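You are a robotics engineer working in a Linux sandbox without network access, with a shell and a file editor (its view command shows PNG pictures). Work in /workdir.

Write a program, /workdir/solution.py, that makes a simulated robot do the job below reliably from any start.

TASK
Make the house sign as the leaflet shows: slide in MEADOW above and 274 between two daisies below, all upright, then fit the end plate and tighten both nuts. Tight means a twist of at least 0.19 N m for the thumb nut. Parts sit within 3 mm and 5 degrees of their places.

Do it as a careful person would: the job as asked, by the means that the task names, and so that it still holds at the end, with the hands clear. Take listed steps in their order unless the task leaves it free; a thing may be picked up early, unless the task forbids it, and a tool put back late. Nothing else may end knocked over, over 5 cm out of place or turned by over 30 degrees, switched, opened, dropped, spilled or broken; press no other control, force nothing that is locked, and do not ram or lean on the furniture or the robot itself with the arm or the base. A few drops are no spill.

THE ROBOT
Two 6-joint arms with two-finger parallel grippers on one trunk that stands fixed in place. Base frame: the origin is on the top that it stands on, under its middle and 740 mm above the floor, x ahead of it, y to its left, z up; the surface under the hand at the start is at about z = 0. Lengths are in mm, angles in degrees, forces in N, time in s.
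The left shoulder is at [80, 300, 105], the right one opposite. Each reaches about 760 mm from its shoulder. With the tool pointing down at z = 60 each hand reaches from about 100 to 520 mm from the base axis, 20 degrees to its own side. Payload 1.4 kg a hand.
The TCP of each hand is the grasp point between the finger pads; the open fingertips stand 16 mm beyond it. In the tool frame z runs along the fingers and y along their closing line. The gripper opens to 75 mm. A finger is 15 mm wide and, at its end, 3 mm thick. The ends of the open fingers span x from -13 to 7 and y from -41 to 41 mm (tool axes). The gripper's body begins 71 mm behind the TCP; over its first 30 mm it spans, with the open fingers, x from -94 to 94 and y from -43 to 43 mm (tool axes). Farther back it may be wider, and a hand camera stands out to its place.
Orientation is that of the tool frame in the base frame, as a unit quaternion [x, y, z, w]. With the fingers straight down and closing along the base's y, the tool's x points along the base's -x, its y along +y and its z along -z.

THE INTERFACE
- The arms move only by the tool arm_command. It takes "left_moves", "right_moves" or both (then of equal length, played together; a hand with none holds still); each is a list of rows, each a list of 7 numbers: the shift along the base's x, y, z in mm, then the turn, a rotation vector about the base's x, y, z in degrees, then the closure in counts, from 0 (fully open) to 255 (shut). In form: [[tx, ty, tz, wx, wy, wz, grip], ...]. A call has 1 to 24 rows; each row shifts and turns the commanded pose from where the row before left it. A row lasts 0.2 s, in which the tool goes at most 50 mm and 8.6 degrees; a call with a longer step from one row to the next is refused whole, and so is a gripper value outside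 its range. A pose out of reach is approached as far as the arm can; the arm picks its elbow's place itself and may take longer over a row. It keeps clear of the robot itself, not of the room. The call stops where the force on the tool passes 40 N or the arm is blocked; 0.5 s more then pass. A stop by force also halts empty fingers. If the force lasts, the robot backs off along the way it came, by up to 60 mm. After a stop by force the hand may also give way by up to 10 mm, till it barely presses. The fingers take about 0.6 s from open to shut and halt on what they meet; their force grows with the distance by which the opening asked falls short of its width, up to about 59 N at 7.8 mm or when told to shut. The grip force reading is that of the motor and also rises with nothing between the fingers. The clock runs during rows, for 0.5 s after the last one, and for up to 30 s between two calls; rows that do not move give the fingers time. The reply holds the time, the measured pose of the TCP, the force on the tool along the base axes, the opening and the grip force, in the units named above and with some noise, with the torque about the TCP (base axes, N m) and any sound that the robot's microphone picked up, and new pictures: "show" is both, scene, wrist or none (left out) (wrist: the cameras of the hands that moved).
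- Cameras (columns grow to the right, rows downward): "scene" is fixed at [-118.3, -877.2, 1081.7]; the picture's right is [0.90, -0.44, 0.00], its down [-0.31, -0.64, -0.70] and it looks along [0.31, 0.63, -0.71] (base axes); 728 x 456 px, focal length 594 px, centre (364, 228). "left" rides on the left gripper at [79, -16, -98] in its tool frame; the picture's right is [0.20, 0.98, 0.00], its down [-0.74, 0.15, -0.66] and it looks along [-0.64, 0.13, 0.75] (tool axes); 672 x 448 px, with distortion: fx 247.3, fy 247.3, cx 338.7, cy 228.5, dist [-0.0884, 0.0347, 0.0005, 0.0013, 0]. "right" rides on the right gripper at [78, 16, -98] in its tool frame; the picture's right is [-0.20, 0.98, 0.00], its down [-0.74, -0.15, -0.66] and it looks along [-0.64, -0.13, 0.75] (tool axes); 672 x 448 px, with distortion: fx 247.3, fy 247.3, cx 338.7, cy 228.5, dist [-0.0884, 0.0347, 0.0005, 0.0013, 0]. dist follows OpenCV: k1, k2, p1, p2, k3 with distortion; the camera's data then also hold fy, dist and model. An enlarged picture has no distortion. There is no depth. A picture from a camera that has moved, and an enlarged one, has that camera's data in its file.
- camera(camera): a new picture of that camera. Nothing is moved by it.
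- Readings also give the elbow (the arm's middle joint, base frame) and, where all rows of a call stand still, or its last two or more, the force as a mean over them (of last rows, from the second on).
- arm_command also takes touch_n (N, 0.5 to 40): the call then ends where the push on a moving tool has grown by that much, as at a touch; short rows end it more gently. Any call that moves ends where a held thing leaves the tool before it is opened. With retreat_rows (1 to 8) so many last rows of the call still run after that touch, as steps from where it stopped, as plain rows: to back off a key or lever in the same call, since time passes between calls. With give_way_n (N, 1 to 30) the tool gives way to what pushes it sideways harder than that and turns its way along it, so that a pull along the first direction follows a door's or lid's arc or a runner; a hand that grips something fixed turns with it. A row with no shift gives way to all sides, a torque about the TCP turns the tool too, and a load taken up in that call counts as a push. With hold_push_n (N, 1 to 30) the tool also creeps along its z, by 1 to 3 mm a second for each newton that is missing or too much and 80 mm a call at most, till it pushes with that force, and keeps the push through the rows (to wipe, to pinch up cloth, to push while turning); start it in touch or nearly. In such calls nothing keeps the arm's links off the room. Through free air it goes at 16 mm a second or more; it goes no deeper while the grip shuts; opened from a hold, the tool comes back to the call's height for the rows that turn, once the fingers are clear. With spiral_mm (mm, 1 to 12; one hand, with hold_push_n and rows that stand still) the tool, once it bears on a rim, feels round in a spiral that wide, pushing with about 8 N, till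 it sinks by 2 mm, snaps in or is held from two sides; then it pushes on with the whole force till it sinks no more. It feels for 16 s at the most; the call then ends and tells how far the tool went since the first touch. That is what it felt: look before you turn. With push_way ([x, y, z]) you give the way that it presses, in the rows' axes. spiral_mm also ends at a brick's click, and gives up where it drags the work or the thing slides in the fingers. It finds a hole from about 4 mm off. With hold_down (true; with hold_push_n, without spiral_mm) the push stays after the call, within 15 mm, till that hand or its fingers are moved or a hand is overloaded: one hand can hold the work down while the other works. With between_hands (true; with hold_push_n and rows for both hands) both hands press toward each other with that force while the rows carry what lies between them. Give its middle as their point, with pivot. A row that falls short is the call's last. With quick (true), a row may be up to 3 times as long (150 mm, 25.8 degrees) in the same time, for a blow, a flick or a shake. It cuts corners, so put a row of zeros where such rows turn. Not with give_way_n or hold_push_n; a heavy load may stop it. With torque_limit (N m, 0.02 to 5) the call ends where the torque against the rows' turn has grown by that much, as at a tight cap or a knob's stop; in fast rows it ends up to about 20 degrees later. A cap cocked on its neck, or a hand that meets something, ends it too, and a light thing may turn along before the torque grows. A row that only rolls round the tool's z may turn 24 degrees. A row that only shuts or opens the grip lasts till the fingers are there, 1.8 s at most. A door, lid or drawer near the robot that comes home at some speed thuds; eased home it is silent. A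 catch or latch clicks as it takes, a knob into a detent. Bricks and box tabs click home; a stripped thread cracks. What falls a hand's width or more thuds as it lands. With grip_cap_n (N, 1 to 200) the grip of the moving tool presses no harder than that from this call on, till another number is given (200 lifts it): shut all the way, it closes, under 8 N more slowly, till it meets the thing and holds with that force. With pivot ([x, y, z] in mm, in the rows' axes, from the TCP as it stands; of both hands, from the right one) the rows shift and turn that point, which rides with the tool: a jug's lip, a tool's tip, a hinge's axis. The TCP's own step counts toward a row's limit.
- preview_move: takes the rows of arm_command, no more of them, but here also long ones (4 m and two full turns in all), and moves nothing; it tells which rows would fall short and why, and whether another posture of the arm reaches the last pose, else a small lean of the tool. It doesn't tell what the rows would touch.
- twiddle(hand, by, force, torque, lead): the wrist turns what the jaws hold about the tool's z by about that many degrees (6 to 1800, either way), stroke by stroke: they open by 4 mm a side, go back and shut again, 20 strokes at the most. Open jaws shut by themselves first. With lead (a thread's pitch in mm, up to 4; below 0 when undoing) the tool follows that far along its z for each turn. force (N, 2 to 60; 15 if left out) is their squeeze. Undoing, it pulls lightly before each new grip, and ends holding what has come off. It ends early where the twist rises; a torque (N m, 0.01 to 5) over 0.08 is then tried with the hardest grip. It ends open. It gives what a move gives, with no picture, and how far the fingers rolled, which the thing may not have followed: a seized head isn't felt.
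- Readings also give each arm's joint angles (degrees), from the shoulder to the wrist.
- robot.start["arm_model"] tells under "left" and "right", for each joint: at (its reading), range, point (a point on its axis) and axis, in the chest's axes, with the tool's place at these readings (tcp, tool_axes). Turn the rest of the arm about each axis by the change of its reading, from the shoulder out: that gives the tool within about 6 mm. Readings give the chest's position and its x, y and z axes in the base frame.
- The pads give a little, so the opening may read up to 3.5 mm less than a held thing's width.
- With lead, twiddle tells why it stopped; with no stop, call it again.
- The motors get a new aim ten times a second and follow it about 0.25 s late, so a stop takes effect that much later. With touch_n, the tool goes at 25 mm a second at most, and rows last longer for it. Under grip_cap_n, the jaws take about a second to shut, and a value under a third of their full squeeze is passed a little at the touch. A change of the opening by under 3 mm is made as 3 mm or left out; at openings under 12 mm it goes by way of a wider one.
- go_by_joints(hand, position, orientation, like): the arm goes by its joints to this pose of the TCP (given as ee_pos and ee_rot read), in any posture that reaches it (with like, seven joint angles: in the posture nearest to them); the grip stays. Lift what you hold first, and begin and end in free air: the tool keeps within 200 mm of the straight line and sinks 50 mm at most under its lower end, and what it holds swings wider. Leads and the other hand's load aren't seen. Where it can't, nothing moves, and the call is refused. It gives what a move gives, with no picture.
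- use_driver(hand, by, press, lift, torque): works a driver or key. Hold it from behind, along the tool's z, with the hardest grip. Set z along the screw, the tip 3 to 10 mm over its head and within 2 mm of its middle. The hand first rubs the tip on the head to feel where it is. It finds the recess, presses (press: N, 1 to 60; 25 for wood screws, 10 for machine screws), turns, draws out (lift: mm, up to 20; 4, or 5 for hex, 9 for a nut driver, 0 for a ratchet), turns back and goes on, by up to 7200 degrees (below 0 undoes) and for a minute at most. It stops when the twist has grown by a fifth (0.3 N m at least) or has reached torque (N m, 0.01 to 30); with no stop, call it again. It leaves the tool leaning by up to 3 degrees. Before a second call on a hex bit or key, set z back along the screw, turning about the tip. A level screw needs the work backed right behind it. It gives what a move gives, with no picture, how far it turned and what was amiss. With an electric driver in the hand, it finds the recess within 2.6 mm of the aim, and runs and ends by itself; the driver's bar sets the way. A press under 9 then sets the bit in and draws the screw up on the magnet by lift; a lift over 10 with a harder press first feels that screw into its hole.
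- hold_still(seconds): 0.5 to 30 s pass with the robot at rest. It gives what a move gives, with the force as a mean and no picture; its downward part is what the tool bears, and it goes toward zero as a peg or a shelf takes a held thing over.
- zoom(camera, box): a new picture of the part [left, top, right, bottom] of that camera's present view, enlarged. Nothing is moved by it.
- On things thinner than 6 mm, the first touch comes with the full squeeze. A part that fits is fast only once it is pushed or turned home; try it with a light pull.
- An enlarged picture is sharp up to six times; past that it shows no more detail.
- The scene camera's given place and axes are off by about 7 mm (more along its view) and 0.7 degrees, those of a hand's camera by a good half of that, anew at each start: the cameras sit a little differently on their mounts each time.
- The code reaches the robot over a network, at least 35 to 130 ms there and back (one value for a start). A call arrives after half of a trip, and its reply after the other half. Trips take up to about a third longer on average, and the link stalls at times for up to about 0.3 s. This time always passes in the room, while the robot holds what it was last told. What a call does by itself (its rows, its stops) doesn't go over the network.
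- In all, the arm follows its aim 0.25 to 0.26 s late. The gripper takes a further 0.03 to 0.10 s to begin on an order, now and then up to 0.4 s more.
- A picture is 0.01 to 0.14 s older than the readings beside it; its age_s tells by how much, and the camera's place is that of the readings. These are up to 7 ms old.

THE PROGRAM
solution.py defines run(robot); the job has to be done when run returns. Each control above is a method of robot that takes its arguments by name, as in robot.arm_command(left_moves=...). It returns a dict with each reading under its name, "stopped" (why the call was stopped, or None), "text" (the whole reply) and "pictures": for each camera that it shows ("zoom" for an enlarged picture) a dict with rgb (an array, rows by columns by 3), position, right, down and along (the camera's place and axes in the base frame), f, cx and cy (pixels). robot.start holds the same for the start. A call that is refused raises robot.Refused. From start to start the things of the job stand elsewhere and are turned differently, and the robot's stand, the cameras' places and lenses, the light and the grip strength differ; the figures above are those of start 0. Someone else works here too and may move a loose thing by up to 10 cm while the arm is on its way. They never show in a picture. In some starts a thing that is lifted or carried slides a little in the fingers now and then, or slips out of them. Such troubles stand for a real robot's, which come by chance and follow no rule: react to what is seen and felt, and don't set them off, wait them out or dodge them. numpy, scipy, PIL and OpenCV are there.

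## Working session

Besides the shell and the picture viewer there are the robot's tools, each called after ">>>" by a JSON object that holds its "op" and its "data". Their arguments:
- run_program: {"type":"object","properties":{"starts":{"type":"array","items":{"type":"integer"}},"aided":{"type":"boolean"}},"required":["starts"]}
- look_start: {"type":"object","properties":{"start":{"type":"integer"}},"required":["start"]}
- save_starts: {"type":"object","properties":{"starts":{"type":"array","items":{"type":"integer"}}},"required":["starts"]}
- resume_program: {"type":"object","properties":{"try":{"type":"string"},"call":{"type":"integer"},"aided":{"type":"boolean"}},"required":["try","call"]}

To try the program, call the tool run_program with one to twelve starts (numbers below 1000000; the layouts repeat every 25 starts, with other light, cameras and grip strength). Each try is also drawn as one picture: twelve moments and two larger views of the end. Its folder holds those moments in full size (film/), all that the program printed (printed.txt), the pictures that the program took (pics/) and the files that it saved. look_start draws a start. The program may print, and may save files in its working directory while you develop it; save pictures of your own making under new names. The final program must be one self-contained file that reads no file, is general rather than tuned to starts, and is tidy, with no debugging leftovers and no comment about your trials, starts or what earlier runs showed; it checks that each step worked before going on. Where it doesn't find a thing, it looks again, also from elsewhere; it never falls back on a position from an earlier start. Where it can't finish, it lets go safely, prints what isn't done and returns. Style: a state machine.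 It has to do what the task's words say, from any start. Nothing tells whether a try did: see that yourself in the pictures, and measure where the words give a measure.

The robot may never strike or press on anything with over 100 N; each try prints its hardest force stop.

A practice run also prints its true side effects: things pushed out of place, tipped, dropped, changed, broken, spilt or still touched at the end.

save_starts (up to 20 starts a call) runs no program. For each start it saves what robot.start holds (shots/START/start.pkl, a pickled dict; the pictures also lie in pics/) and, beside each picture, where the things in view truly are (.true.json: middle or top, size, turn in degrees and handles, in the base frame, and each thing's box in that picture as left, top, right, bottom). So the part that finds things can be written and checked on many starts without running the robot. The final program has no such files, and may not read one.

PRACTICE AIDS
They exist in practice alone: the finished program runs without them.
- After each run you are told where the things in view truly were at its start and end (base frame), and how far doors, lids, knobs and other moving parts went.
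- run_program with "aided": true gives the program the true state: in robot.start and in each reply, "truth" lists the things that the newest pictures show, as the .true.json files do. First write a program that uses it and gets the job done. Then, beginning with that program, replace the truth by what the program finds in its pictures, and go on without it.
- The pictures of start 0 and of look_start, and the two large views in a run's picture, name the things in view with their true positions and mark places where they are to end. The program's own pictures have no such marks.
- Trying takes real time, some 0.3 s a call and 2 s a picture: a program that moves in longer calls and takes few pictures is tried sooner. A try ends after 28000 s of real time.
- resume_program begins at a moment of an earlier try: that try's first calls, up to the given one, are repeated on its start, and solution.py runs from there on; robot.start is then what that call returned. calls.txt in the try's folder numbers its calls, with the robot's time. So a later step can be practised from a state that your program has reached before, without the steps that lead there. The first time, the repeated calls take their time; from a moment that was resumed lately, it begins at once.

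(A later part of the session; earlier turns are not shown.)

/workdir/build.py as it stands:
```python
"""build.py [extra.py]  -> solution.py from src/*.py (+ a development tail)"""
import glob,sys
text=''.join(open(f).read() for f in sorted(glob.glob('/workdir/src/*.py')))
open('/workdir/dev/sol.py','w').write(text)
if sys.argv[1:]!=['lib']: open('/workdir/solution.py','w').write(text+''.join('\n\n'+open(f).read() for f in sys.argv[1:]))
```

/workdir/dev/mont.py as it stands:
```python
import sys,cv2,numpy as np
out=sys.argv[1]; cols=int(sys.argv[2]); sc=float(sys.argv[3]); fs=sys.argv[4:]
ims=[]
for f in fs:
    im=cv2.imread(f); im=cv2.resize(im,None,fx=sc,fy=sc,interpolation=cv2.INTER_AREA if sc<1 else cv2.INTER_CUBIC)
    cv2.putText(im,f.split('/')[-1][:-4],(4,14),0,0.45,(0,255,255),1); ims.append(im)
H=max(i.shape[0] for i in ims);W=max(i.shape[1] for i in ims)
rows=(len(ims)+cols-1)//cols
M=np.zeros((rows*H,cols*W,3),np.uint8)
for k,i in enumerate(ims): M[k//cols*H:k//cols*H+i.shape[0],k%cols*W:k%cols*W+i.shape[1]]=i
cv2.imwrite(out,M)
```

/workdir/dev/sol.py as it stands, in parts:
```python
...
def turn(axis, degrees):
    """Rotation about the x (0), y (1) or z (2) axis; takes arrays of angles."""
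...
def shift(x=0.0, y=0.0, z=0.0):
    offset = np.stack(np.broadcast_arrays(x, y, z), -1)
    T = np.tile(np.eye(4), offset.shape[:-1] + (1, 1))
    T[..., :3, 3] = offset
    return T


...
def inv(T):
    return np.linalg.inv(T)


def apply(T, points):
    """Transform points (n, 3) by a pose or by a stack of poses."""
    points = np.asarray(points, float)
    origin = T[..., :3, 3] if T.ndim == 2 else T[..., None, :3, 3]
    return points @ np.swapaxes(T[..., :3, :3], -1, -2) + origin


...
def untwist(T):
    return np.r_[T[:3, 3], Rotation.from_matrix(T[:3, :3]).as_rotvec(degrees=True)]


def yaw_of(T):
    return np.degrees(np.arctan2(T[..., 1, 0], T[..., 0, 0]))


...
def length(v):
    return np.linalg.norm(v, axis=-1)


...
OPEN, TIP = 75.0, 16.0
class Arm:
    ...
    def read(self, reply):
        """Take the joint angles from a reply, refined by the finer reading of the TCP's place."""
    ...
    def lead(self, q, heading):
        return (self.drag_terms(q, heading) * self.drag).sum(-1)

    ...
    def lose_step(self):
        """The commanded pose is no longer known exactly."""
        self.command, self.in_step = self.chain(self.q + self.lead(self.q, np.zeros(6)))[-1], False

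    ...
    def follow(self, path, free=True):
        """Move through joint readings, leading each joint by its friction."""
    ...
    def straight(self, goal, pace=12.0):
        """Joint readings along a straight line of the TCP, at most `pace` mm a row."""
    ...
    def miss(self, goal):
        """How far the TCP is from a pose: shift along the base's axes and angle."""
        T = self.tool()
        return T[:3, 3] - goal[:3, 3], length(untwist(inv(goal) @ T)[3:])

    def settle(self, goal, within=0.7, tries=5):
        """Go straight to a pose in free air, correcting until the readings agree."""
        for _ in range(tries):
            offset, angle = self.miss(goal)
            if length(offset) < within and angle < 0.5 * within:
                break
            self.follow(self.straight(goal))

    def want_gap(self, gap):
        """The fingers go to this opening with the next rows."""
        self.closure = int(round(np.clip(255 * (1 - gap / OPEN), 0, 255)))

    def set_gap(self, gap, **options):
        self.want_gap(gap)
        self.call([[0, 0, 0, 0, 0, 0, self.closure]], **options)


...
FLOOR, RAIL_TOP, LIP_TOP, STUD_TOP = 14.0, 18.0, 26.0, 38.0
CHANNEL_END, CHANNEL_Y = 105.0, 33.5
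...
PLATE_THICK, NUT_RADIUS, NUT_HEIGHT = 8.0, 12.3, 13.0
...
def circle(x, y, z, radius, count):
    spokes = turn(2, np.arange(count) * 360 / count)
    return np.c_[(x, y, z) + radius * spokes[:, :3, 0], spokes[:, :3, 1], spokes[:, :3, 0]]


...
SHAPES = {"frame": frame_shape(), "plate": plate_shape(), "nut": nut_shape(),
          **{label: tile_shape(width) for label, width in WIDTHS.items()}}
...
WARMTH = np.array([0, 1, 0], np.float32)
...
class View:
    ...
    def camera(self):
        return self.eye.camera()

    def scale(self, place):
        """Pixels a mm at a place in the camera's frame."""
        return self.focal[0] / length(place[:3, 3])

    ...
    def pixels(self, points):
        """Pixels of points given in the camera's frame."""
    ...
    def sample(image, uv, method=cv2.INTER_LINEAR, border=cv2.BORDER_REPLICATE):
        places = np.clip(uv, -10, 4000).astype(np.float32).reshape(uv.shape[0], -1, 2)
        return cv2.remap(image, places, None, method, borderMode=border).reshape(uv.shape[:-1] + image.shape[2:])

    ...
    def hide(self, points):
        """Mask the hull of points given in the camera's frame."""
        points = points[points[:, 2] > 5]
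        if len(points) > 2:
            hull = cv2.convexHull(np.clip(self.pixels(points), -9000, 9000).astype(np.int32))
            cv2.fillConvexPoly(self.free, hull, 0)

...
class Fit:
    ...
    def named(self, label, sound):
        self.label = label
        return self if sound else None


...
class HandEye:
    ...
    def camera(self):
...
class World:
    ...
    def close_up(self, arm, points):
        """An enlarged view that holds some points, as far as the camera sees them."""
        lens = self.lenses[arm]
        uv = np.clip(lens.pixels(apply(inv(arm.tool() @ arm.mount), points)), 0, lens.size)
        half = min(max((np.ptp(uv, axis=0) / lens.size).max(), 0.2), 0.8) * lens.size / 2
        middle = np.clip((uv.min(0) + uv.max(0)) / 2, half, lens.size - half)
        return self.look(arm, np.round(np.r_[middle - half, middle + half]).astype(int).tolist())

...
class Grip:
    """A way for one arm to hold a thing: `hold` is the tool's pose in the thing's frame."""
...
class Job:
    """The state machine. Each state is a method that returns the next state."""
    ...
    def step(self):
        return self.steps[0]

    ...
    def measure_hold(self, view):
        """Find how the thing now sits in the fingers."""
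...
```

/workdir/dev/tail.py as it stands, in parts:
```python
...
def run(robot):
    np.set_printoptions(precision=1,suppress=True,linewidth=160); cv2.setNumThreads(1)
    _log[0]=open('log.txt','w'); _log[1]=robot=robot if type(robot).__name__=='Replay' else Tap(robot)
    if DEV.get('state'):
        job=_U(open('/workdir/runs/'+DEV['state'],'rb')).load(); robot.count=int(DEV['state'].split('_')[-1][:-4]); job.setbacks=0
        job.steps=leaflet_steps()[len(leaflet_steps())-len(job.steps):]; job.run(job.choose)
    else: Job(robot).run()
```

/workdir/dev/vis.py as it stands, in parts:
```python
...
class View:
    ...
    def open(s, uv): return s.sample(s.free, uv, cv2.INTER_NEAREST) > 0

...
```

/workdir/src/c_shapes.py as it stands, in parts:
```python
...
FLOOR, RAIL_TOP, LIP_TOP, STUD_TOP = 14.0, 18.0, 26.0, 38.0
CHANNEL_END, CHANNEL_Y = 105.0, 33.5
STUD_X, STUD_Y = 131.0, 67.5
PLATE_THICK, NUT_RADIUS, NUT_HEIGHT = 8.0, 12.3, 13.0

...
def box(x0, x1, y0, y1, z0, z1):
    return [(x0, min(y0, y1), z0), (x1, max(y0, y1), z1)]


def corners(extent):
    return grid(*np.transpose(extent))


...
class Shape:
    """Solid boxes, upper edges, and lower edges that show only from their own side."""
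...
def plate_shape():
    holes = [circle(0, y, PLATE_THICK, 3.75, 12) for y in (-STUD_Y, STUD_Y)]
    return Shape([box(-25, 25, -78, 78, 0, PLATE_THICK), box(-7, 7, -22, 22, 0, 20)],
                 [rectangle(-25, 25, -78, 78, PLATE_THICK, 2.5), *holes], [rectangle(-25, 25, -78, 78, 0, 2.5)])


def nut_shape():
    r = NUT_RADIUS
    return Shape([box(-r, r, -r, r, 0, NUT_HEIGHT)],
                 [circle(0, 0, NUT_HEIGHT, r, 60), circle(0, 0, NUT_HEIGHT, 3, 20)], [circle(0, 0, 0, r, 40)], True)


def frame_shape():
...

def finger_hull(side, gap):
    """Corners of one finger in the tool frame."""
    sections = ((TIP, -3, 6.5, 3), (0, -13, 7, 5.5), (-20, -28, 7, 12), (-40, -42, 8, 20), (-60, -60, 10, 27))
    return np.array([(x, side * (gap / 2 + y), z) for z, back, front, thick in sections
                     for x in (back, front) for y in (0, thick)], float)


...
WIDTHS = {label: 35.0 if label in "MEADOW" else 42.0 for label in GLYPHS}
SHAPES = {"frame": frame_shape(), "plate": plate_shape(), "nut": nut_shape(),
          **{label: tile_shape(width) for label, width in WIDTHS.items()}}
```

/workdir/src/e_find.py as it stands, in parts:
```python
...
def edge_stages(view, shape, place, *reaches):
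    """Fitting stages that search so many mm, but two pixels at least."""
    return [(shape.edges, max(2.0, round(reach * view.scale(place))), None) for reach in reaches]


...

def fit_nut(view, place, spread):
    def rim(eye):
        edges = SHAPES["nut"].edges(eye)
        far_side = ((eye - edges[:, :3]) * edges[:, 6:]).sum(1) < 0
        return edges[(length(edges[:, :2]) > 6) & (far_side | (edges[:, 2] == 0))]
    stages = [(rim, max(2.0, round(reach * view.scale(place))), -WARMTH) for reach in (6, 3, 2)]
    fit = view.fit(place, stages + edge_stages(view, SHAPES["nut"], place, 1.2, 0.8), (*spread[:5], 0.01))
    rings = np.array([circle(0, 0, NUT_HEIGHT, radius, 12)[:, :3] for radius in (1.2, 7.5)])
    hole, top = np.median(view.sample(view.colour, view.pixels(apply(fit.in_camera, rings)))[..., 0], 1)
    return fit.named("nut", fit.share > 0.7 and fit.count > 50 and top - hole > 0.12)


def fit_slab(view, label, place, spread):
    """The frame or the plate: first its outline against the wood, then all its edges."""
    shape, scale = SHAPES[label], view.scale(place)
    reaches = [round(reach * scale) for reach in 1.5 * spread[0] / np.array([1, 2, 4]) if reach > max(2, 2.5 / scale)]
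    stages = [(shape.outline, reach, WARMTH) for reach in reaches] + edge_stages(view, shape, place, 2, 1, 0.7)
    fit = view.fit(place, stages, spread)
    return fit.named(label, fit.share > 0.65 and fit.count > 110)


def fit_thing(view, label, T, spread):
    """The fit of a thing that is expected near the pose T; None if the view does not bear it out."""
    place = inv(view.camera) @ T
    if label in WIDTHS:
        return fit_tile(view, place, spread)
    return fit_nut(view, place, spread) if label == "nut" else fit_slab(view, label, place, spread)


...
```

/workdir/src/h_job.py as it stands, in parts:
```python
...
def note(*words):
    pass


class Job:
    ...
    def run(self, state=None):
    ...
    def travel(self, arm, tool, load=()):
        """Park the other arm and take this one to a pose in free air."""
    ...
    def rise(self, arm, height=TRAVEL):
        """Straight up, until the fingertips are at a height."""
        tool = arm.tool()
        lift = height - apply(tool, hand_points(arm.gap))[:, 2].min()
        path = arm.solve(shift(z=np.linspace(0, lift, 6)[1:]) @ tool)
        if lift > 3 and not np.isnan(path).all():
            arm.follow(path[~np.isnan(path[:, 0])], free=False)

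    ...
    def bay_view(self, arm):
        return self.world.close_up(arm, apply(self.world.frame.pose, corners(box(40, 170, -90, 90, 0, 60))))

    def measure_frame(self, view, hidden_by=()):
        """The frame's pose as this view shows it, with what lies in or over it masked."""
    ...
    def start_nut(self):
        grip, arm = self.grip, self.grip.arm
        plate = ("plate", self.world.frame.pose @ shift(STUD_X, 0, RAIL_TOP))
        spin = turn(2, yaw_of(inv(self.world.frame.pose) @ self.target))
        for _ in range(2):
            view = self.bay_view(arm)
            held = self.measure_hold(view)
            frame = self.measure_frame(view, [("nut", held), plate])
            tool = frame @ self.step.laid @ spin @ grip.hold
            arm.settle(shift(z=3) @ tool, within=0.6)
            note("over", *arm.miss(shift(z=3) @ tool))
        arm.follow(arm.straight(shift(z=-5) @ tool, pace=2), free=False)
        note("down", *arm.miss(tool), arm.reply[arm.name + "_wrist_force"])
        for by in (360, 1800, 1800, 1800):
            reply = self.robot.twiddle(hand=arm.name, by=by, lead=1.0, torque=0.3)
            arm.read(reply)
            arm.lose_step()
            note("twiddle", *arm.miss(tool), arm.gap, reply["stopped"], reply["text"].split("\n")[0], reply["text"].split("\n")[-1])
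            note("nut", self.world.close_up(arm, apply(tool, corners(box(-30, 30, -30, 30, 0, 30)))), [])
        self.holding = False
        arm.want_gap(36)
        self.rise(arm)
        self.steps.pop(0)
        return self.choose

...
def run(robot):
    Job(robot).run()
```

View /workdir/tmp/m.png

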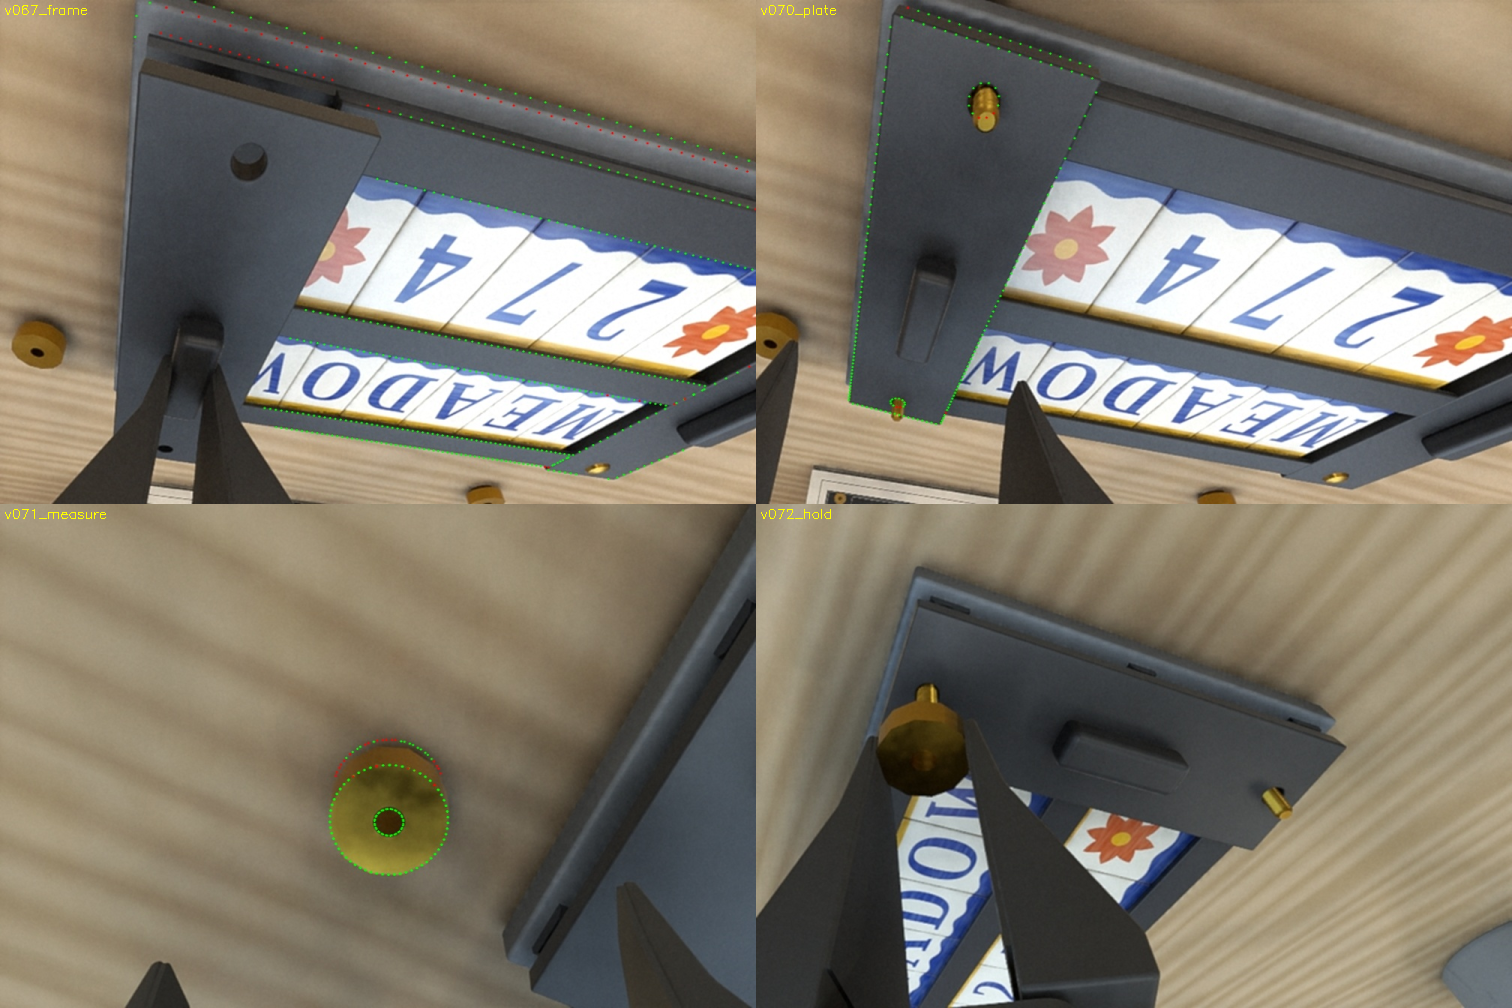

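```bash
cd /workdir
python - <<'E'
import re
p='src/e_find.py'; s=open(p).read()
old=s[s.index('def fit_nut('):s.index('def fit_slab(')]
new='''def fit_nut(view, place, spread):
    """A nut: first its rim against all that is less warm, then all its edges."""
    def rim(eye):
        edges = SHAPES["nut"].edges(eye)
        far_side = ((eye - edges[:, :3]) * edges[:, 6:]).sum(1) < 0
        return edges[(length(edges[:, :2]) > 6) & (far_side | (edges[:, 2] == 0))]
    stages = [(rim, max(2.0, round(reach * view.scale(place))), -WARMTH) for reach in (6, 3, 2)]
    return view.fit(place, stages + edge_stages(view, SHAPES["nut"], place, 1.2, 0.8), (*spread[:5], 0.01))


def fit_loose_nut(view, place, spread):
    fit = fit_nut(view, place, spread)
    rings = np.array([circle(0, 0, NUT_HEIGHT, radius, 12)[:, :3] for radius in (1.2, 7.5)])
    hole, top = np.median(view.sample(view.colour, view.pixels(apply(fit.in_camera, rings)))[..., 0], 1)
    return fit.named("nut", fit.share > 0.7 and fit.count > 50 and top - hole > 0.12)


'''
s=s.replace(old,new).replace('return fit_nut(view, place, spread) if label','return fit_loose_nut(view, place, spread) if label')
open(p,'w').write(s)
E
cat > dev/x20.py <<'E'
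def truth(job,*keys):
    t=job.robot.truth
    if not t: return ''
    things=t if isinstance(t,list) else t.get('things',t)
    return str([ (k) for k in things if any(w in str(k).lower() for w in keys)])[:600]
def push_home(job,arm,y,side,lean):
    pusher=Grip(arm,'M',side,lean).hold
    arm.want_gap(OPEN)
    frame=job.world.frame.pose
    def tool(rear,lift=0): return frame@shift(rear+4,y,FLOOR+3.5+lift)@pusher
    job.travel(arm,tool(131,45))
    frame=job.measure_frame(job.bay_view(arm))
    arm.want_gap(0)
    arm.follow(arm.straight(tool(122,30))); arm.settle(tool(122,10),1.5); arm.follow(arm.straight(tool(122),5),free=False)
    for stop in (108,104,100,96,92,88,84):
        arm.follow(arm.straight(tool(stop),pace=6),free=False)
        note('push',stop,stop+(frame[:3,:3].T@arm.miss(tool(stop))[0])[0],frame[:3,:3].T@arm.miss(tool(stop))[0],frame[:3,:3].T@arm.reply[arm.name+'_wrist_force'])
    arm.follow(arm.straight(tool(115,1),pace=6),free=False); job.rise(arm); arm.set_gap(OPEN)
    job.measure_frame(job.bay_view(arm))
def experiment(job):
    arm=job.grip.arm; side=90 if job.grip.hold[0,1]<0 else 270
    for y in (-CHANNEL_Y,CHANNEL_Y): push_home(job,arm,y,side,job.grip.lean)
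    job.run(job.choose)
E
sed -i 's/job.steps=leaflet_steps()\[len(leaflet_steps())-len(job.steps):\]; job.run(job.choose)/job.steps=leaflet_steps()[len(leaflet_steps())-len(job.steps):]\n        experiment(job) if "experiment" in globals() else job.run(job.choose)/' dev/tail.py; tail -5 dev/tail.py
python - <<'E'
p='/workdir/src/h_job.py'; s=open(p).read()
s=s.replace('''reply["text"].split("\\n")[0], reply["text"].split("\\n")[-1])''','''{k: v for k, v in reply.items() if not k.startswith(("left", "right", "chest", "text", "pic", "truth"))})''')
open(p,'w').write(s)
E
echo '{"state":"015_start18/state_428.pkl"}' > dev/cfg.json; python build.py dev/tail.py dev/x20.py; sed -n 426,431p runs/015_start18/calls.txt | cut -c1-200; sed -n 426,430p runs/015_start18/tap.txt | cut -c1-200; cat shots/18/pics/*scene*.true.json 2>/dev/null | head -c 900; ls shots/18 shots/18/*
```

```text
    if DEV.get('state'):
        job=_U(open('/workdir/runs/'+DEV['state'],'rb')).load(); robot.count=int(DEV['state'].split('_')[-1][:-4]); job.setbacks=0
        job.steps=leaflet_steps()[len(leaflet_steps())-len(job.steps):]
        experiment(job) if "experiment" in globals() else job.run(job.choose)
    else: Job(robot).run()
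426 658.5 s arm_command
427 659.7 s arm_command
428 661.3 s arm_command
429 665.3 s arm_command
430 665.4 s zoom
431 667.7 s arm_command
426 arm_command {'left_moves': 5} t=658.5 real=2.5 stop=None left joints allow a turn about the tool's z of: [180.0, -60.0]
427 arm_command {'left_moves': 3} t=659.7 real=1.2 stop=None left joints allow a turn about the tool's z of: [180.0, -50.0]
428 arm_command {'left_moves': 5} t=661.3 real=0.7 stop=None left joints allow a turn about the tool's z of: [180.0, -50.0]
429 arm_command {'left_moves': 16} t=665.3 real=1.7 stop=None left joints allow a turn about the tool's z of: [50.0, -190.0]
430 zoom {'camera': 'left', 'box': [206, 0, 555, 233]} t=None real=0.5 stop=None 1.81 times; it has an f, cx and cy of its own
{"time_s": 0.0, "things": [{"name": "slate sign frame", "centre": [333.0, 82.0, 19.0], "size": [320.0, 160.0, 38.0], "yaw": -88.0, "tilt": 0, "foot_top_z": [0.0, 38.0], "box": [284, 195, 383, 290]}, {"name": "letter m tile", "centre": [309.0, -172.0, 4.0], "size": [35.0, 55.0, 8.0], "yaw": 117.0, "tilt": 0, "foot_top_z": [0.0, 8.0]}, {"name": "letter e tile", "centre": [268.0, 461.0, 4.0], "size": [35.0, 55.0, 8.0], "yaw": 109.0, "tilt": 0, "foot_top_z": [0.0, 8.0], "box": [238, 174, 258, 190]}, {"name": "letter a tile", "centre": [439.0, 288.0, 4.0], "size": [35.0, 55.0, 8.0], "yaw": -95.0, "tilt": 0, "foot_top_z": [0.0, 8.0], "box": [316, 180, 337, 195]}, {"name": "letter d tile", "centre": [119.0, 21.0, 4.0], "size": [35.0, 55.0, 8.0], "yaw": 76.0, "tilt": 0, "foot_top_z": [0.0, 8.0], "box": [279, 284, 304, 302]}, {"name": "letter o tile", "centre": [295.0, 348.0, 4.0], "size": [35.0,shots/18/start.pkl

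shots/18:
pics
start.pkl

shots/18/pics:
000_left.json
000_left.png
000_left.true.json
000_right.json
000_right.png
000_right.true.json
000_scene.json
000_scene.png
000_scene.true.json
```

>>> {"op": "resume_program", "data": {"try": "015_start18", "call": 428, "aided": true}}

```text
start 18: the program ran to its end; ended at 761 s after 69 calls; force stops 0; side effects: sign nut1 is still touched; picture: runs/016_start18/film.png
truly, at the start (base frame, mm): slate sign frame middle [333.0, 82.0, 19.0], turned -88.0 degrees; letter m tile middle [309.0, -172.0, 4.0], turned 117.0 degrees; letter e tile middle [268.0, 461.0, 4.0], turned 109.0 degrees; letter a tile middle [439.0, 288.0, 4.0], turned -95.0 degrees; letter d tile middle [119.0, 21.0, 4.0], turned 76.0 degrees; letter o tile middle [295.0, 348.0, 4.0], turned -37.0 degrees; letter w tile middle [429.0, -258.0, 4.0], turned -73.0 degrees; daisy tile middle [508.0, 504.0, 4.0], turned -111.0 degrees; number two tile middle [135.0, 148.0, 4.0], turned -126.0 degrees; number seven tile middle [552.0, 392.0, 4.0], turned 85.0 degrees; number four tile middle [200.0, -180.0, 4.0], turned 79.0 degrees; daisy tile middle [542.0, -189.0, 4.0], turned -56.0 degrees; end plate middle [479.0, 110.0, 10.0], turned -3.0 degrees; thumb nut middle [484.0, 224.0, 7.0], turned 137.0 degrees; thumb nut middle [398.0, -114.0, 7.0], turned -85.0 degrees; number five tile middle [369.0, 430.0, 4.0], turned -94.0 degrees
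truly, at the end (base frame, mm): slate sign frame middle [333.0, 82.0, 19.0], turned -88.0 degrees; letter m tile middle [364.0, 171.0, 18.0], turned -88.0 degrees; letter e tile middle [365.0, 137.0, 18.0], turned -88.0 degrees; letter a tile middle [366.0, 102.0, 18.0], turned -88.0 degrees; letter d tile middle [367.0, 67.0, 18.0], turned -88.0 degrees; letter o tile middle [368.0, 32.0, 18.0], turned -88.0 degrees; letter w tile middle [370.0, -3.0, 18.0], turned -88.0 degrees; daisy tile middle [304.0, -2.0, 18.0], turned -88.0 degrees; number two tile middle [299.0, 124.0, 18.0], turned -88.0 degrees; number seven tile middle [300.0, 82.0, 18.0], turned -88.0 degrees; number four tile middle [302.0, 40.0, 18.0], turned -88.0 degrees; daisy tile middle [297.0, 166.0, 18.0], turned -88.0 degrees; end plate middle [337.0, -50.0, 28.0], turned 92.0 degrees; thumb nut middle [484.0, 224.0, 7.0], turned 137.0 degrees; thumb nut middle [405.0, -46.0, 57.0], turned -155.0 degrees; number five tile middle [369.0, 430.0, 4.0], turned -94.0 degrees
```

```bash
cd /workdir; cat runs/016_start18/log.txt; ls runs/016_start18/dbg
```

```text
frame v001 0.85/489 [ 0.7 -0.6 -0.6  0.1  0.   0.1]
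push 108 107.59 [-0.4  1.2  0.6] [ 3.7  1.8 -0.6]
push 104 106.88 [2.9 1.6 1.2] [2.9 1.8 1. ]
push 100 103.70 [3.7 1.7 2.2] [ 1.8  0.8 -0.3]
push 96 99.49 [3.5 1.2 2.5] [ 2.6  1.  -0.2]
push 92 98.32 [6.3 1.5 2.5] [3.1 0.9 0.6]
push 88 97.61 [9.6 1.6 2.3] [ 3.  -0.6 -0.6]
push 84 97.07 [13.1  1.8  3.5] [4.7 1.  0.2]
frame v002 0.82/443 [ 0.6 -0.3  0.2  0.  -0.   0.2]
frame v003 0.88/378 [-0.9 -0.8 -0.3  0.4 -0.3 -0.1]
push 108 107.98 [-0.   1.6  1.2] [3.5 2.6 0.1]
push 104 105.42 [1.4 0.8 0.4] [ 1.2  0.3 -0.7]
push 100 103.91 [3.9 0.5 1.2] [ 2.7  1.1 -0. ]
push 96 99.86 [3.9 1.3 2. ] [2.9 1.7 0.4]
push 92 99.17 [7.2 1.4 1.8] [ 0.8 -0.2 -0.7]
push 88 98.77 [10.8  1.7  2. ] [ 3.   1.1 -0.2]
push 84 97.62 [13.6  1.6  2.8] [ 5.7  1.7 -0.3]
frame v004 0.88/361 [-0.5 -1.1  0.   0.1 -0.1 -0.3]
-- choose plate #461 423s
grip left 14.00 15 0.47 [483.7 116.1   0. ]
-- approach plate #461 423s
measure plate v005 0.87/176 0.87/176
at [0.1 0.  0.5 0.  0.  0.3]
-- grasp plate #463 427s
down [1.1 0.3 0.5] 0.47
gap 13.30 14.00 [ 0.1  0.  -0.7] 0.27
-- carry plate #467 430s
to True [342.5 -44.1  18. ] 92.59
-- lay_plate plate #468 434s
hold v006 0.95/123
slid [-0.4  0.6  0.6  0.3 -0.1  0. ]
frame v007 0.86/419 [ 0.5 -0.3  0.6 -0.2 -0.1 -0. ]
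over [ 0.1 -0.1 -0.6] 0.18
hold v008 0.98/127
slid [-0.   0.1 -0.1  0.1  0.  -0. ]
frame v009 0.85/422 [ 0.2 -0.2  0.6 -0.2 -0.1  0. ]
over [ 1.2 -0.7  1.8] 0.32
down 12 [-0.9  0.4 10.3] 0.13 [1.6, -0.4, -1.7]
down -2 [-0.3  0.5  6.8] 0.26 [0.5, -1.6, 5.7]
plate v010 0.80/163 [-0.7  2.7  3.8  1.4  0.3 -0.3]
-- choose nut #484 450s
grip right 24.60 0 1.88 [ 403.1 -109.4    0. ]
-- approach nut #484 453s
measure nut v011 0.91/87 0.92/88
at [ 1.1  0.3  0.2  0.   0.  -0. ]
-- grasp nut #487 460s
down [-0.8 -0.7  0.8] 0.32
gap 23.70 24.60 [-1.  -0.8  0.4] 0.38
-- carry nut #491 463s
to True [409.9 -41.1  38. ] 152.60
-- start_nut nut #492 467s
hold v012 0.77/48
slid [ 0.5  0.5  0.5 -0.5  0.4 -0. ]
frame v013 None None
SETBACK the frame is not where it was
-- recover nut #493 468s
-- carry nut #493 468s
to True [409.9 -41.1  38. ] 2.60
-- start_nut nut #494 474s
hold v014 0.57/35
SETBACK a thumb nut is not seen in the hand
-- recover nut #495 475s
-- carry nut #495 475s
to True [409.9 -41.1  38. ] 2.60
-- start_nut nut #495 475s
hold v015 0.54/33
SETBACK a thumb nut is not seen in the hand
-- recover nut #496 476s
-- carry nut #496 476s
to True [409.9 -41.1  38. ] 2.60
-- start_nut nut #496 477s
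hold v016 0.57/35
SETBACK a thumb nut is not seen in the hand
v001_frame.jpg
v002_frame.jpg
v003_frame.jpg
v004_frame.jpg
v005_measure.jpg
v006_hold.jpg
v007_frame.jpg
v008_hold.jpg
v009_frame.jpg
v010_plate.jpg
v011_measure.jpg
v012_hold.jpg
v013_frame.jpg
v014_hold.jpg
v015_hold.jpg
v016_hold.jpg
```

```bash
cd /workdir; d=runs/016_start18/dbg; python dev/mont.py tmp/m.png 2 0.75 $d/v004_frame.jpg $d/v010_plate.jpg $d/v012_hold.jpg $d/v014_hold.jpg
```

```text
(no output)
```

View /workdir/tmp/m.png

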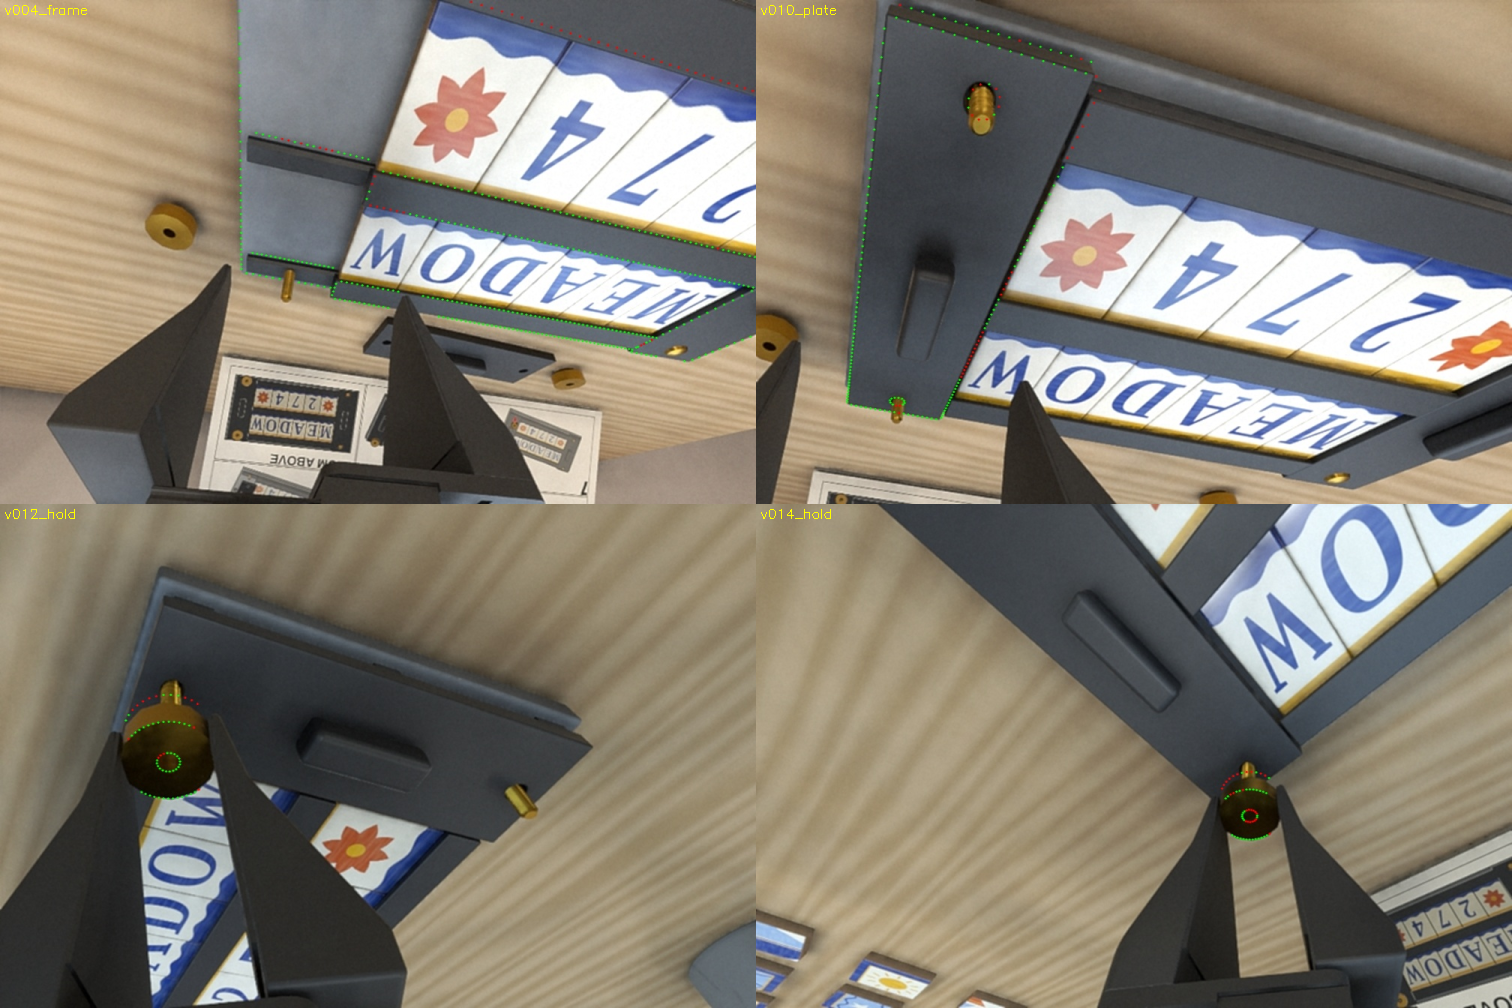

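```bash
cd /workdir
python - <<'E'
p='src/c_shapes.py'; s=open(p).read()
s=s.replace("PLATE_THICK, NUT_RADIUS, NUT_HEIGHT = 8.0, 12.3, 13.0","PLATE_THICK, NUT_RADIUS, NUT_BOSS, NUT_HEIGHT = 8.0, 12.3, 3.3, 13.0")
s=s.replace("[circle(0, 0, 0, r, 40)], True)","[circle(0, 0, NUT_BOSS, r, 40)], True)")
s=s.replace('''def finger_hull(''','''def closed_frame_shape():
    """The frame with the end plate on it."""
    frame, plate, place = frame_shape(), plate_shape(), np.r_[STUD_X, 0, RAIL_TOP, [0] * 6]
    upper = frame.upper[np.abs(frame.upper[:, 0] - CHANNEL_END) > 0.1]
    rim = plate.upper[np.hypot(plate.upper[:, 0], np.abs(plate.upper[:, 1]) - STUD_Y) > 5]
    return Shape([*frame.boxes, *(plate.boxes + place[:3])], [upper, rim + place],
                 [frame.lower[frame.lower[:, 2] < FLOOR], plate.lower + place])


def finger_hull(''')
s=s.replace('''SHAPES = {"frame": frame_shape(), "plate"''','''SHAPES = {"frame": frame_shape(), "closed frame": closed_frame_shape(), "plate"''')
open(p,'w').write(s)
p='src/e_find.py'; s=open(p).read()
s=s.replace("(far_side | (edges[:, 2] == 0))","(far_side | (edges[:, 2] == NUT_BOSS))")
open(p,'w').write(s)
E
cat > dev/x21.py <<'E'
def truth(job):
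    job.robot.camera(camera='scene')
    t=job.robot.truth; things=t if isinstance(t,list) else t['things']
    return ' '.join(f"{k['centre']}/{k['yaw']}/{k['tilt']}" for k in things if 'nut' in k['name'] or 'plate' in k['name'])
def show(job,arm,tool,word):
    note(word, job.world.close_up(arm, apply(tool, corners(box(-25, 25, -25, 25, 0, 30)))), [], *arm.miss(tool), arm.gap, truth(job))
def start_nut(self):
    grip, arm = self.grip, self.grip.arm
    spin = turn(2, yaw_of(inv(self.world.frame.pose) @ self.target))
    view = self.bay_view(arm)
    held = self.measure_hold(view)
    view.hide(apply(inv(view.camera) @ held, corners(SHAPES['nut'].boxes[0])))
    fit=fit_slab(view,'closed frame',inv(view.camera)@self.world.frame.pose,(5,5,3,.4,.4,2)); frame=fit.pose
    note('closed',view,[fit],untwist(inv(self.world.frame.pose)@frame))
    tool = frame @ self.step.laid @ spin @ grip.hold
    show(self,arm,arm.tool(),'high')
    arm.settle(shift(z=3) @ tool, within=0.6)
    show(self,arm,tool,'over')
    for z in (-1,-4,-7):
        arm.follow(arm.straight(shift(z=z) @ tool, pace=2), free=False)
        note("down",z, *arm.miss(tool), arm.reply[arm.name + "_wrist_force"])
    show(self,arm,tool,'down')
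    for by in (360, 1800, 1800, 1800):
        reply = self.robot.twiddle(hand=arm.name, by=by, lead=1.0, torque=0.3)
        arm.read(reply); arm.lose_step()
        note("twiddle", arm.q, {k: v for k, v in reply.items() if not k.startswith(("left", "right", "chest", "text", "pic", "truth"))})
        show(self,arm,tool,'nut')
        if reply['stopped']: break
    arm.want_gap(36); self.rise(arm)
    show(self,arm,tool,'end')
Job.start_nut=start_nut
E
echo '{"state":"016_start18/state_484.pkl"}' > dev/cfg.json; python build.py dev/tail.py dev/x21.py; head -2 runs/016_start18/calls.txt; tail -3 runs/016_start18/calls.txt; ls runs/016_start18
```

```text
1 0.9 s go_by_joints
2 2.5 s arm_command
495 759.4 s zoom
496 760.0 s zoom
497 760.7 s zoom
calls.txt
dbg
film
film.png
log.txt
pics
printed.txt
solution.py
state_461.pkl
state_484.pkl
tap.pkl
tap.txt
```

>>> {"op": "resume_program", "data": {"try": "016_start18", "call": 484, "aided": true}}

```text
start 18: the program ran to its end; ended at 784 s after 26 calls; force stops 0; side effects: none; picture: runs/017_start18/film.png
truly, at the start (base frame, mm): slate sign frame middle [333.0, 82.0, 19.0], turned -88.0 degrees; letter m tile middle [309.0, -172.0, 4.0], turned 117.0 degrees; letter e tile middle [268.0, 461.0, 4.0], turned 109.0 degrees; letter a tile middle [439.0, 288.0, 4.0], turned -95.0 degrees; letter d tile middle [119.0, 21.0, 4.0], turned 76.0 degrees; letter o tile middle [295.0, 348.0, 4.0], turned -37.0 degrees; letter w tile middle [429.0, -258.0, 4.0], turned -73.0 degrees; daisy tile middle [508.0, 504.0, 4.0], turned -111.0 degrees; number two tile middle [135.0, 148.0, 4.0], turned -126.0 degrees; number seven tile middle [552.0, 392.0, 4.0], turned 85.0 degrees; number four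 tile middle [200.0, -180.0, 4.0], turned 79.0 degrees; daisy tile middle [542.0, -189.0, 4.0], turned -56.0 degrees; end plate middle [479.0, 110.0, 10.0], turned -3.0 degrees; thumb nut middle [484.0, 224.0, 7.0], turned 137.0 degrees; thumb nut middle [398.0, -114.0, 7.0], turned -85.0 degrees; number five tile middle [369.0, 430.0, 4.0], turned -94.0 degrees
truly, at the end (base frame, mm): slate sign frame middle [333.0, 82.0, 19.0], turned -88.0 degrees; letter m tile middle [364.0, 171.0, 18.0], turned -88.0 degrees; letter e tile middle [365.0, 137.0, 18.0], turned -88.0 degrees; letter a tile middle [366.0, 102.0, 18.0], turned -88.0 degrees; letter d tile middle [367.0, 67.0, 18.0], turned -88.0 degrees; letter o tile middle [368.0, 32.0, 18.0], turned -88.0 degrees; letter w tile middle [370.0, -3.0, 18.0], turned -88.0 degrees; daisy tile middle [304.0, -2.0, 18.0], turned -88.0 degrees; number two tile middle [299.0, 124.0, 18.0], turned -88.0 degrees; number seven tile middle [300.0, 82.0, 18.0], turned -88.0 degrees; number four tile middle [302.0, 40.0, 18.0], turned -88.0 degrees; daisy tile middle [297.0, 166.0, 18.0], turned -88.0 degrees; end plate middle [337.0, -49.0, 28.0], turned 92.0 degrees; thumb nut middle [484.0, 224.0, 7.0], turned 137.0 degrees; thumb nut middle [393.0, -36.0, 33.0], turned -176.0 degrees; number five tile middle [369.0, 430.0, 4.0], turned -94.0 degrees
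```

```bash
cd /workdir; r=$(ls -d runs/* | tail -1); cat $r/log.txt; grep twiddle $r/tap.txt
```

```text
-- choose nut #484 55s
grip right 24.60 0 1.88 [ 403.1 -109.4    0. ]
-- approach nut #484 58s
measure nut v001 0.96/92 0.96/92
at [ 1.2  0.1 -0.2  0.   0.  -0. ]
-- grasp nut #487 64s
down [-1.1 -1.   0.3] 0.32
gap 23.70 24.60 [-1.8 -0.8 -0.6] 0.38
-- carry nut #491 67s
to True [409.9 -41.1  38. ] 152.60
-- start_nut nut #492 71s
hold v002 0.95/57
slid [ 1.6 -0.3  0.5 -0.4  0.2  0. ]
closed v003 0.82/261 [ 0.1  0.2  0.9  0.1  0.1 -0.1]
high v004 [0. 0. 0.] 0.00 23.70 [337.0, -50.0, 28.0]/92.0/0 [484.0, 224.0, 7.0]/137.0/0 [406.0, -48.0, 57.0]/-6.0/0
over v005 [-0.3 -0.1  2.9] 0.30 23.70 [337.0, -50.0, 28.0]/92.0/0 [484.0, 224.0, 7.0]/137.0/0 [406.0, -48.0, 48.0]/-5.0/1
down -1 [ 0.3  0.1 -0.2] 0.19 [2.8, 1.1, 1.4]
down -4 [ 0.1  0.3 -0.5] 0.22 [1.8, 1.4, 2.8]
down -7 [ 0.3 -0.2 -0.6] 0.47 [0.4, 1.4, 4.7]
down v006 [ 0.3 -0.2 -0.6] 0.47 23.70 [337.0, -50.0, 28.0]/92.0/0 [484.0, 224.0, 7.0]/137.0/0 [406.0, -48.0, 45.0]/-5.0/0
twiddle [30.6 36.8 71.1 75.3 -1.8 94.6] {'stopped': 'the grip shut on nothing', 'time_s': 781.9, 'fingers rolled': 180.0, 'strokes': 2}
nut v007 [-11.7   4.    1.3] 175.88 0.00 [337.0, -49.0, 28.0]/92.0/0 [484.0, 224.0, 7.0]/137.0/0 [393.0, -36.0, 33.0]/-176.0/0
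end v008 [-12.6   3.6   8.9] 175.93 35.90 [337.0, -49.0, 28.0]/92.0/0 [484.0, 224.0, 7.0]/137.0/0 [393.0, -36.0, 33.0]/-176.0/0
505 twiddle {'hand': 'right', 'by': 360, 'lead': 1.0, 'torque': 0.3} t=781.9 real=24.4 stop=the grip shut on nothing fingers rolled: 180.0 | strokes: 2 | stopped: the grip shut on nothing
```

```bash
cd /workdir; d=runs/017_start18/dbg; python dev/mont.py tmp/m.png 3 0.55 $d/v003*.jpg $d/v004*.jpg $d/v005*.jpg $d/v006*.jpg $d/v007*.jpg $d/v008*.jpg; grep -n "joints allow" runs/017_start18/tap.txt | tail -3; tail -12 runs/017_start18/calls.txt
```

```text
17:501 arm_command {'right_moves': 3} t=758.5 real=1.6 stop=None right joints allow a turn about the tool's z of: [200.0, -30.0]
18:502 arm_command {'right_moves': 4} t=760.0 real=1.9 stop=None right joints allow a turn about the tool's z of: [200.0, -30.0]
24:508 arm_command {'right_moves': 5} t=783.7 real=0.7 stop=None right joints allow a turn about the tool's z of: [20.0, -80.0]
499 756.1 s camera
500 757.4 s arm_command
501 758.5 s arm_command
502 760.0 s arm_command
503 760.0 s zoom
504 760.2 s camera
505 781.9 s twiddle
506 782.0 s zoom
507 782.1 s camera
508 783.7 s arm_command
509 783.8 s zoom
510 783.9 s camera
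```

View /workdir/tmp/m.png

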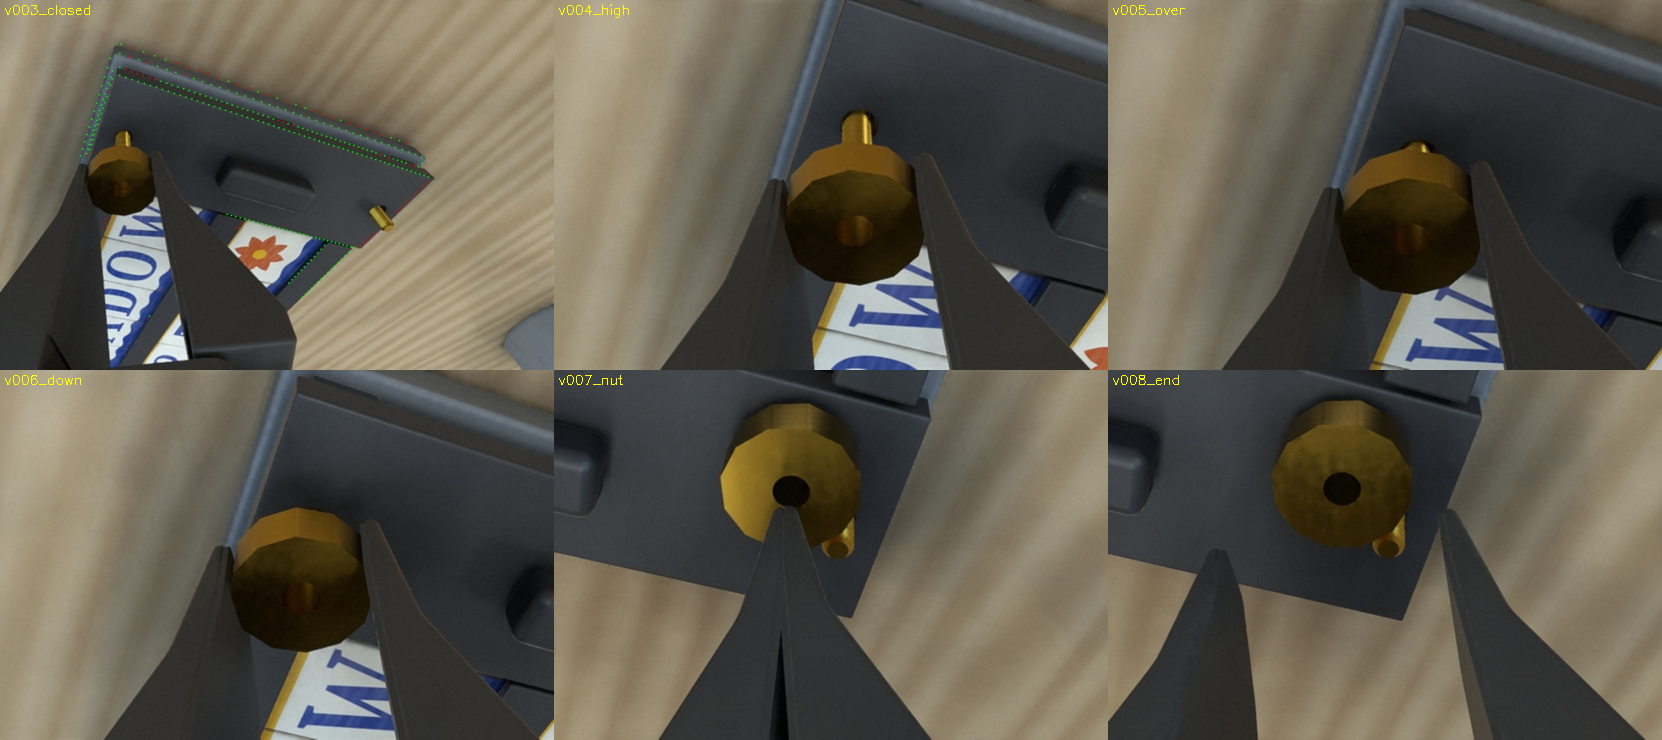

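```bash
cd /workdir; python - <<'E'
p='dev/x21.py'; s=open(p).read()
s=s.replace("""    show(self,arm,tool,'down')
""","""    show(self,arm,tool,'down')
    reply=self.robot.arm_command(**{arm.name+'_moves':[[0,0,0,0,0,0,255]]*2},hold_push_n=8,spiral_mm=4); arm.read(reply); arm.lose_step()
    note('spiral',{k: v for k, v in reply.items() if not k.startswith(("left", "right", "chest", "text", "pic", "truth"))})
    show(self,arm,tool,'felt')
""").replace("for z in (-1,-4,-7)","for z in (-1,)").replace("for by in (360, 1800, 1800, 1800)","for by in (90,360,720)").replace("""    show(self,arm,arm.tool(),'high')\n""","")
open(p,'w').write(s)
E
python build.py dev/tail.py dev/x21.py
```

```text
(no output)
```

>>> {"op": "resume_program", "data": {"try": "016_start18", "call": 484, "aided": true}}

```text
start 18: the program ran to its end; ended at 794 s after 28 calls; force stops 0; side effects: none; picture: runs/018_start18/film.png
truly, at the start (base frame, mm): slate sign frame middle [333.0, 82.0, 19.0], turned -88.0 degrees; letter m tile middle [309.0, -172.0, 4.0], turned 117.0 degrees; letter e tile middle [268.0, 461.0, 4.0], turned 109.0 degrees; letter a tile middle [439.0, 288.0, 4.0], turned -95.0 degrees; letter d tile middle [119.0, 21.0, 4.0], turned 76.0 degrees; letter o tile middle [295.0, 348.0, 4.0], turned -37.0 degrees; letter w tile middle [429.0, -258.0, 4.0], turned -73.0 degrees; daisy tile middle [508.0, 504.0, 4.0], turned -111.0 degrees; number two tile middle [135.0, 148.0, 4.0], turned -126.0 degrees; number seven tile middle [552.0, 392.0, 4.0], turned 85.0 degrees; number four tile middle [200.0, -180.0, 4.0], turned 79.0 degrees; daisy tile middle [542.0, -189.0, 4.0], turned -56.0 degrees; end plate middle [479.0, 110.0,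 10.0], turned -3.0 degrees; thumb nut middle [484.0, 224.0, 7.0], turned 137.0 degrees; thumb nut middle [398.0, -114.0, 7.0], turned -85.0 degrees; number five tile middle [369.0, 430.0, 4.0], turned -94.0 degrees
truly, at the end (base frame, mm): slate sign frame middle [333.0, 82.0, 19.0], turned -88.0 degrees; letter m tile middle [364.0, 171.0, 18.0], turned -88.0 degrees; letter e tile middle [365.0, 137.0, 18.0], turned -88.0 degrees; letter a tile middle [366.0, 102.0, 18.0], turned -88.0 degrees; letter d tile middle [367.0, 67.0, 18.0], turned -88.0 degrees; letter o tile middle [368.0, 32.0, 18.0], turned -88.0 degrees; letter w tile middle [370.0, -3.0, 18.0], turned -88.0 degrees; daisy tile middle [304.0, -2.0, 18.0], turned -88.0 degrees; number two tile middle [299.0, 124.0, 18.0], turned -88.0 degrees; number seven tile middle [300.0, 82.0, 18.0], turned -88.0 degrees; number four tile middle [302.0, 40.0, 18.0], turned -88.0 degrees; daisy tile middle [297.0, 166.0, 18.0], turned -88.0 degrees; end plate middle [337.0, -49.0, 28.0], turned 92.0 degrees; thumb nut middle [484.0, 224.0, 7.0], turned 137.0 degrees; thumb nut middle [399.0, -56.0, 38.0], turned 30.0 degrees; number five tile middle [369.0, 430.0, 4.0], turned -94.0 degrees
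```

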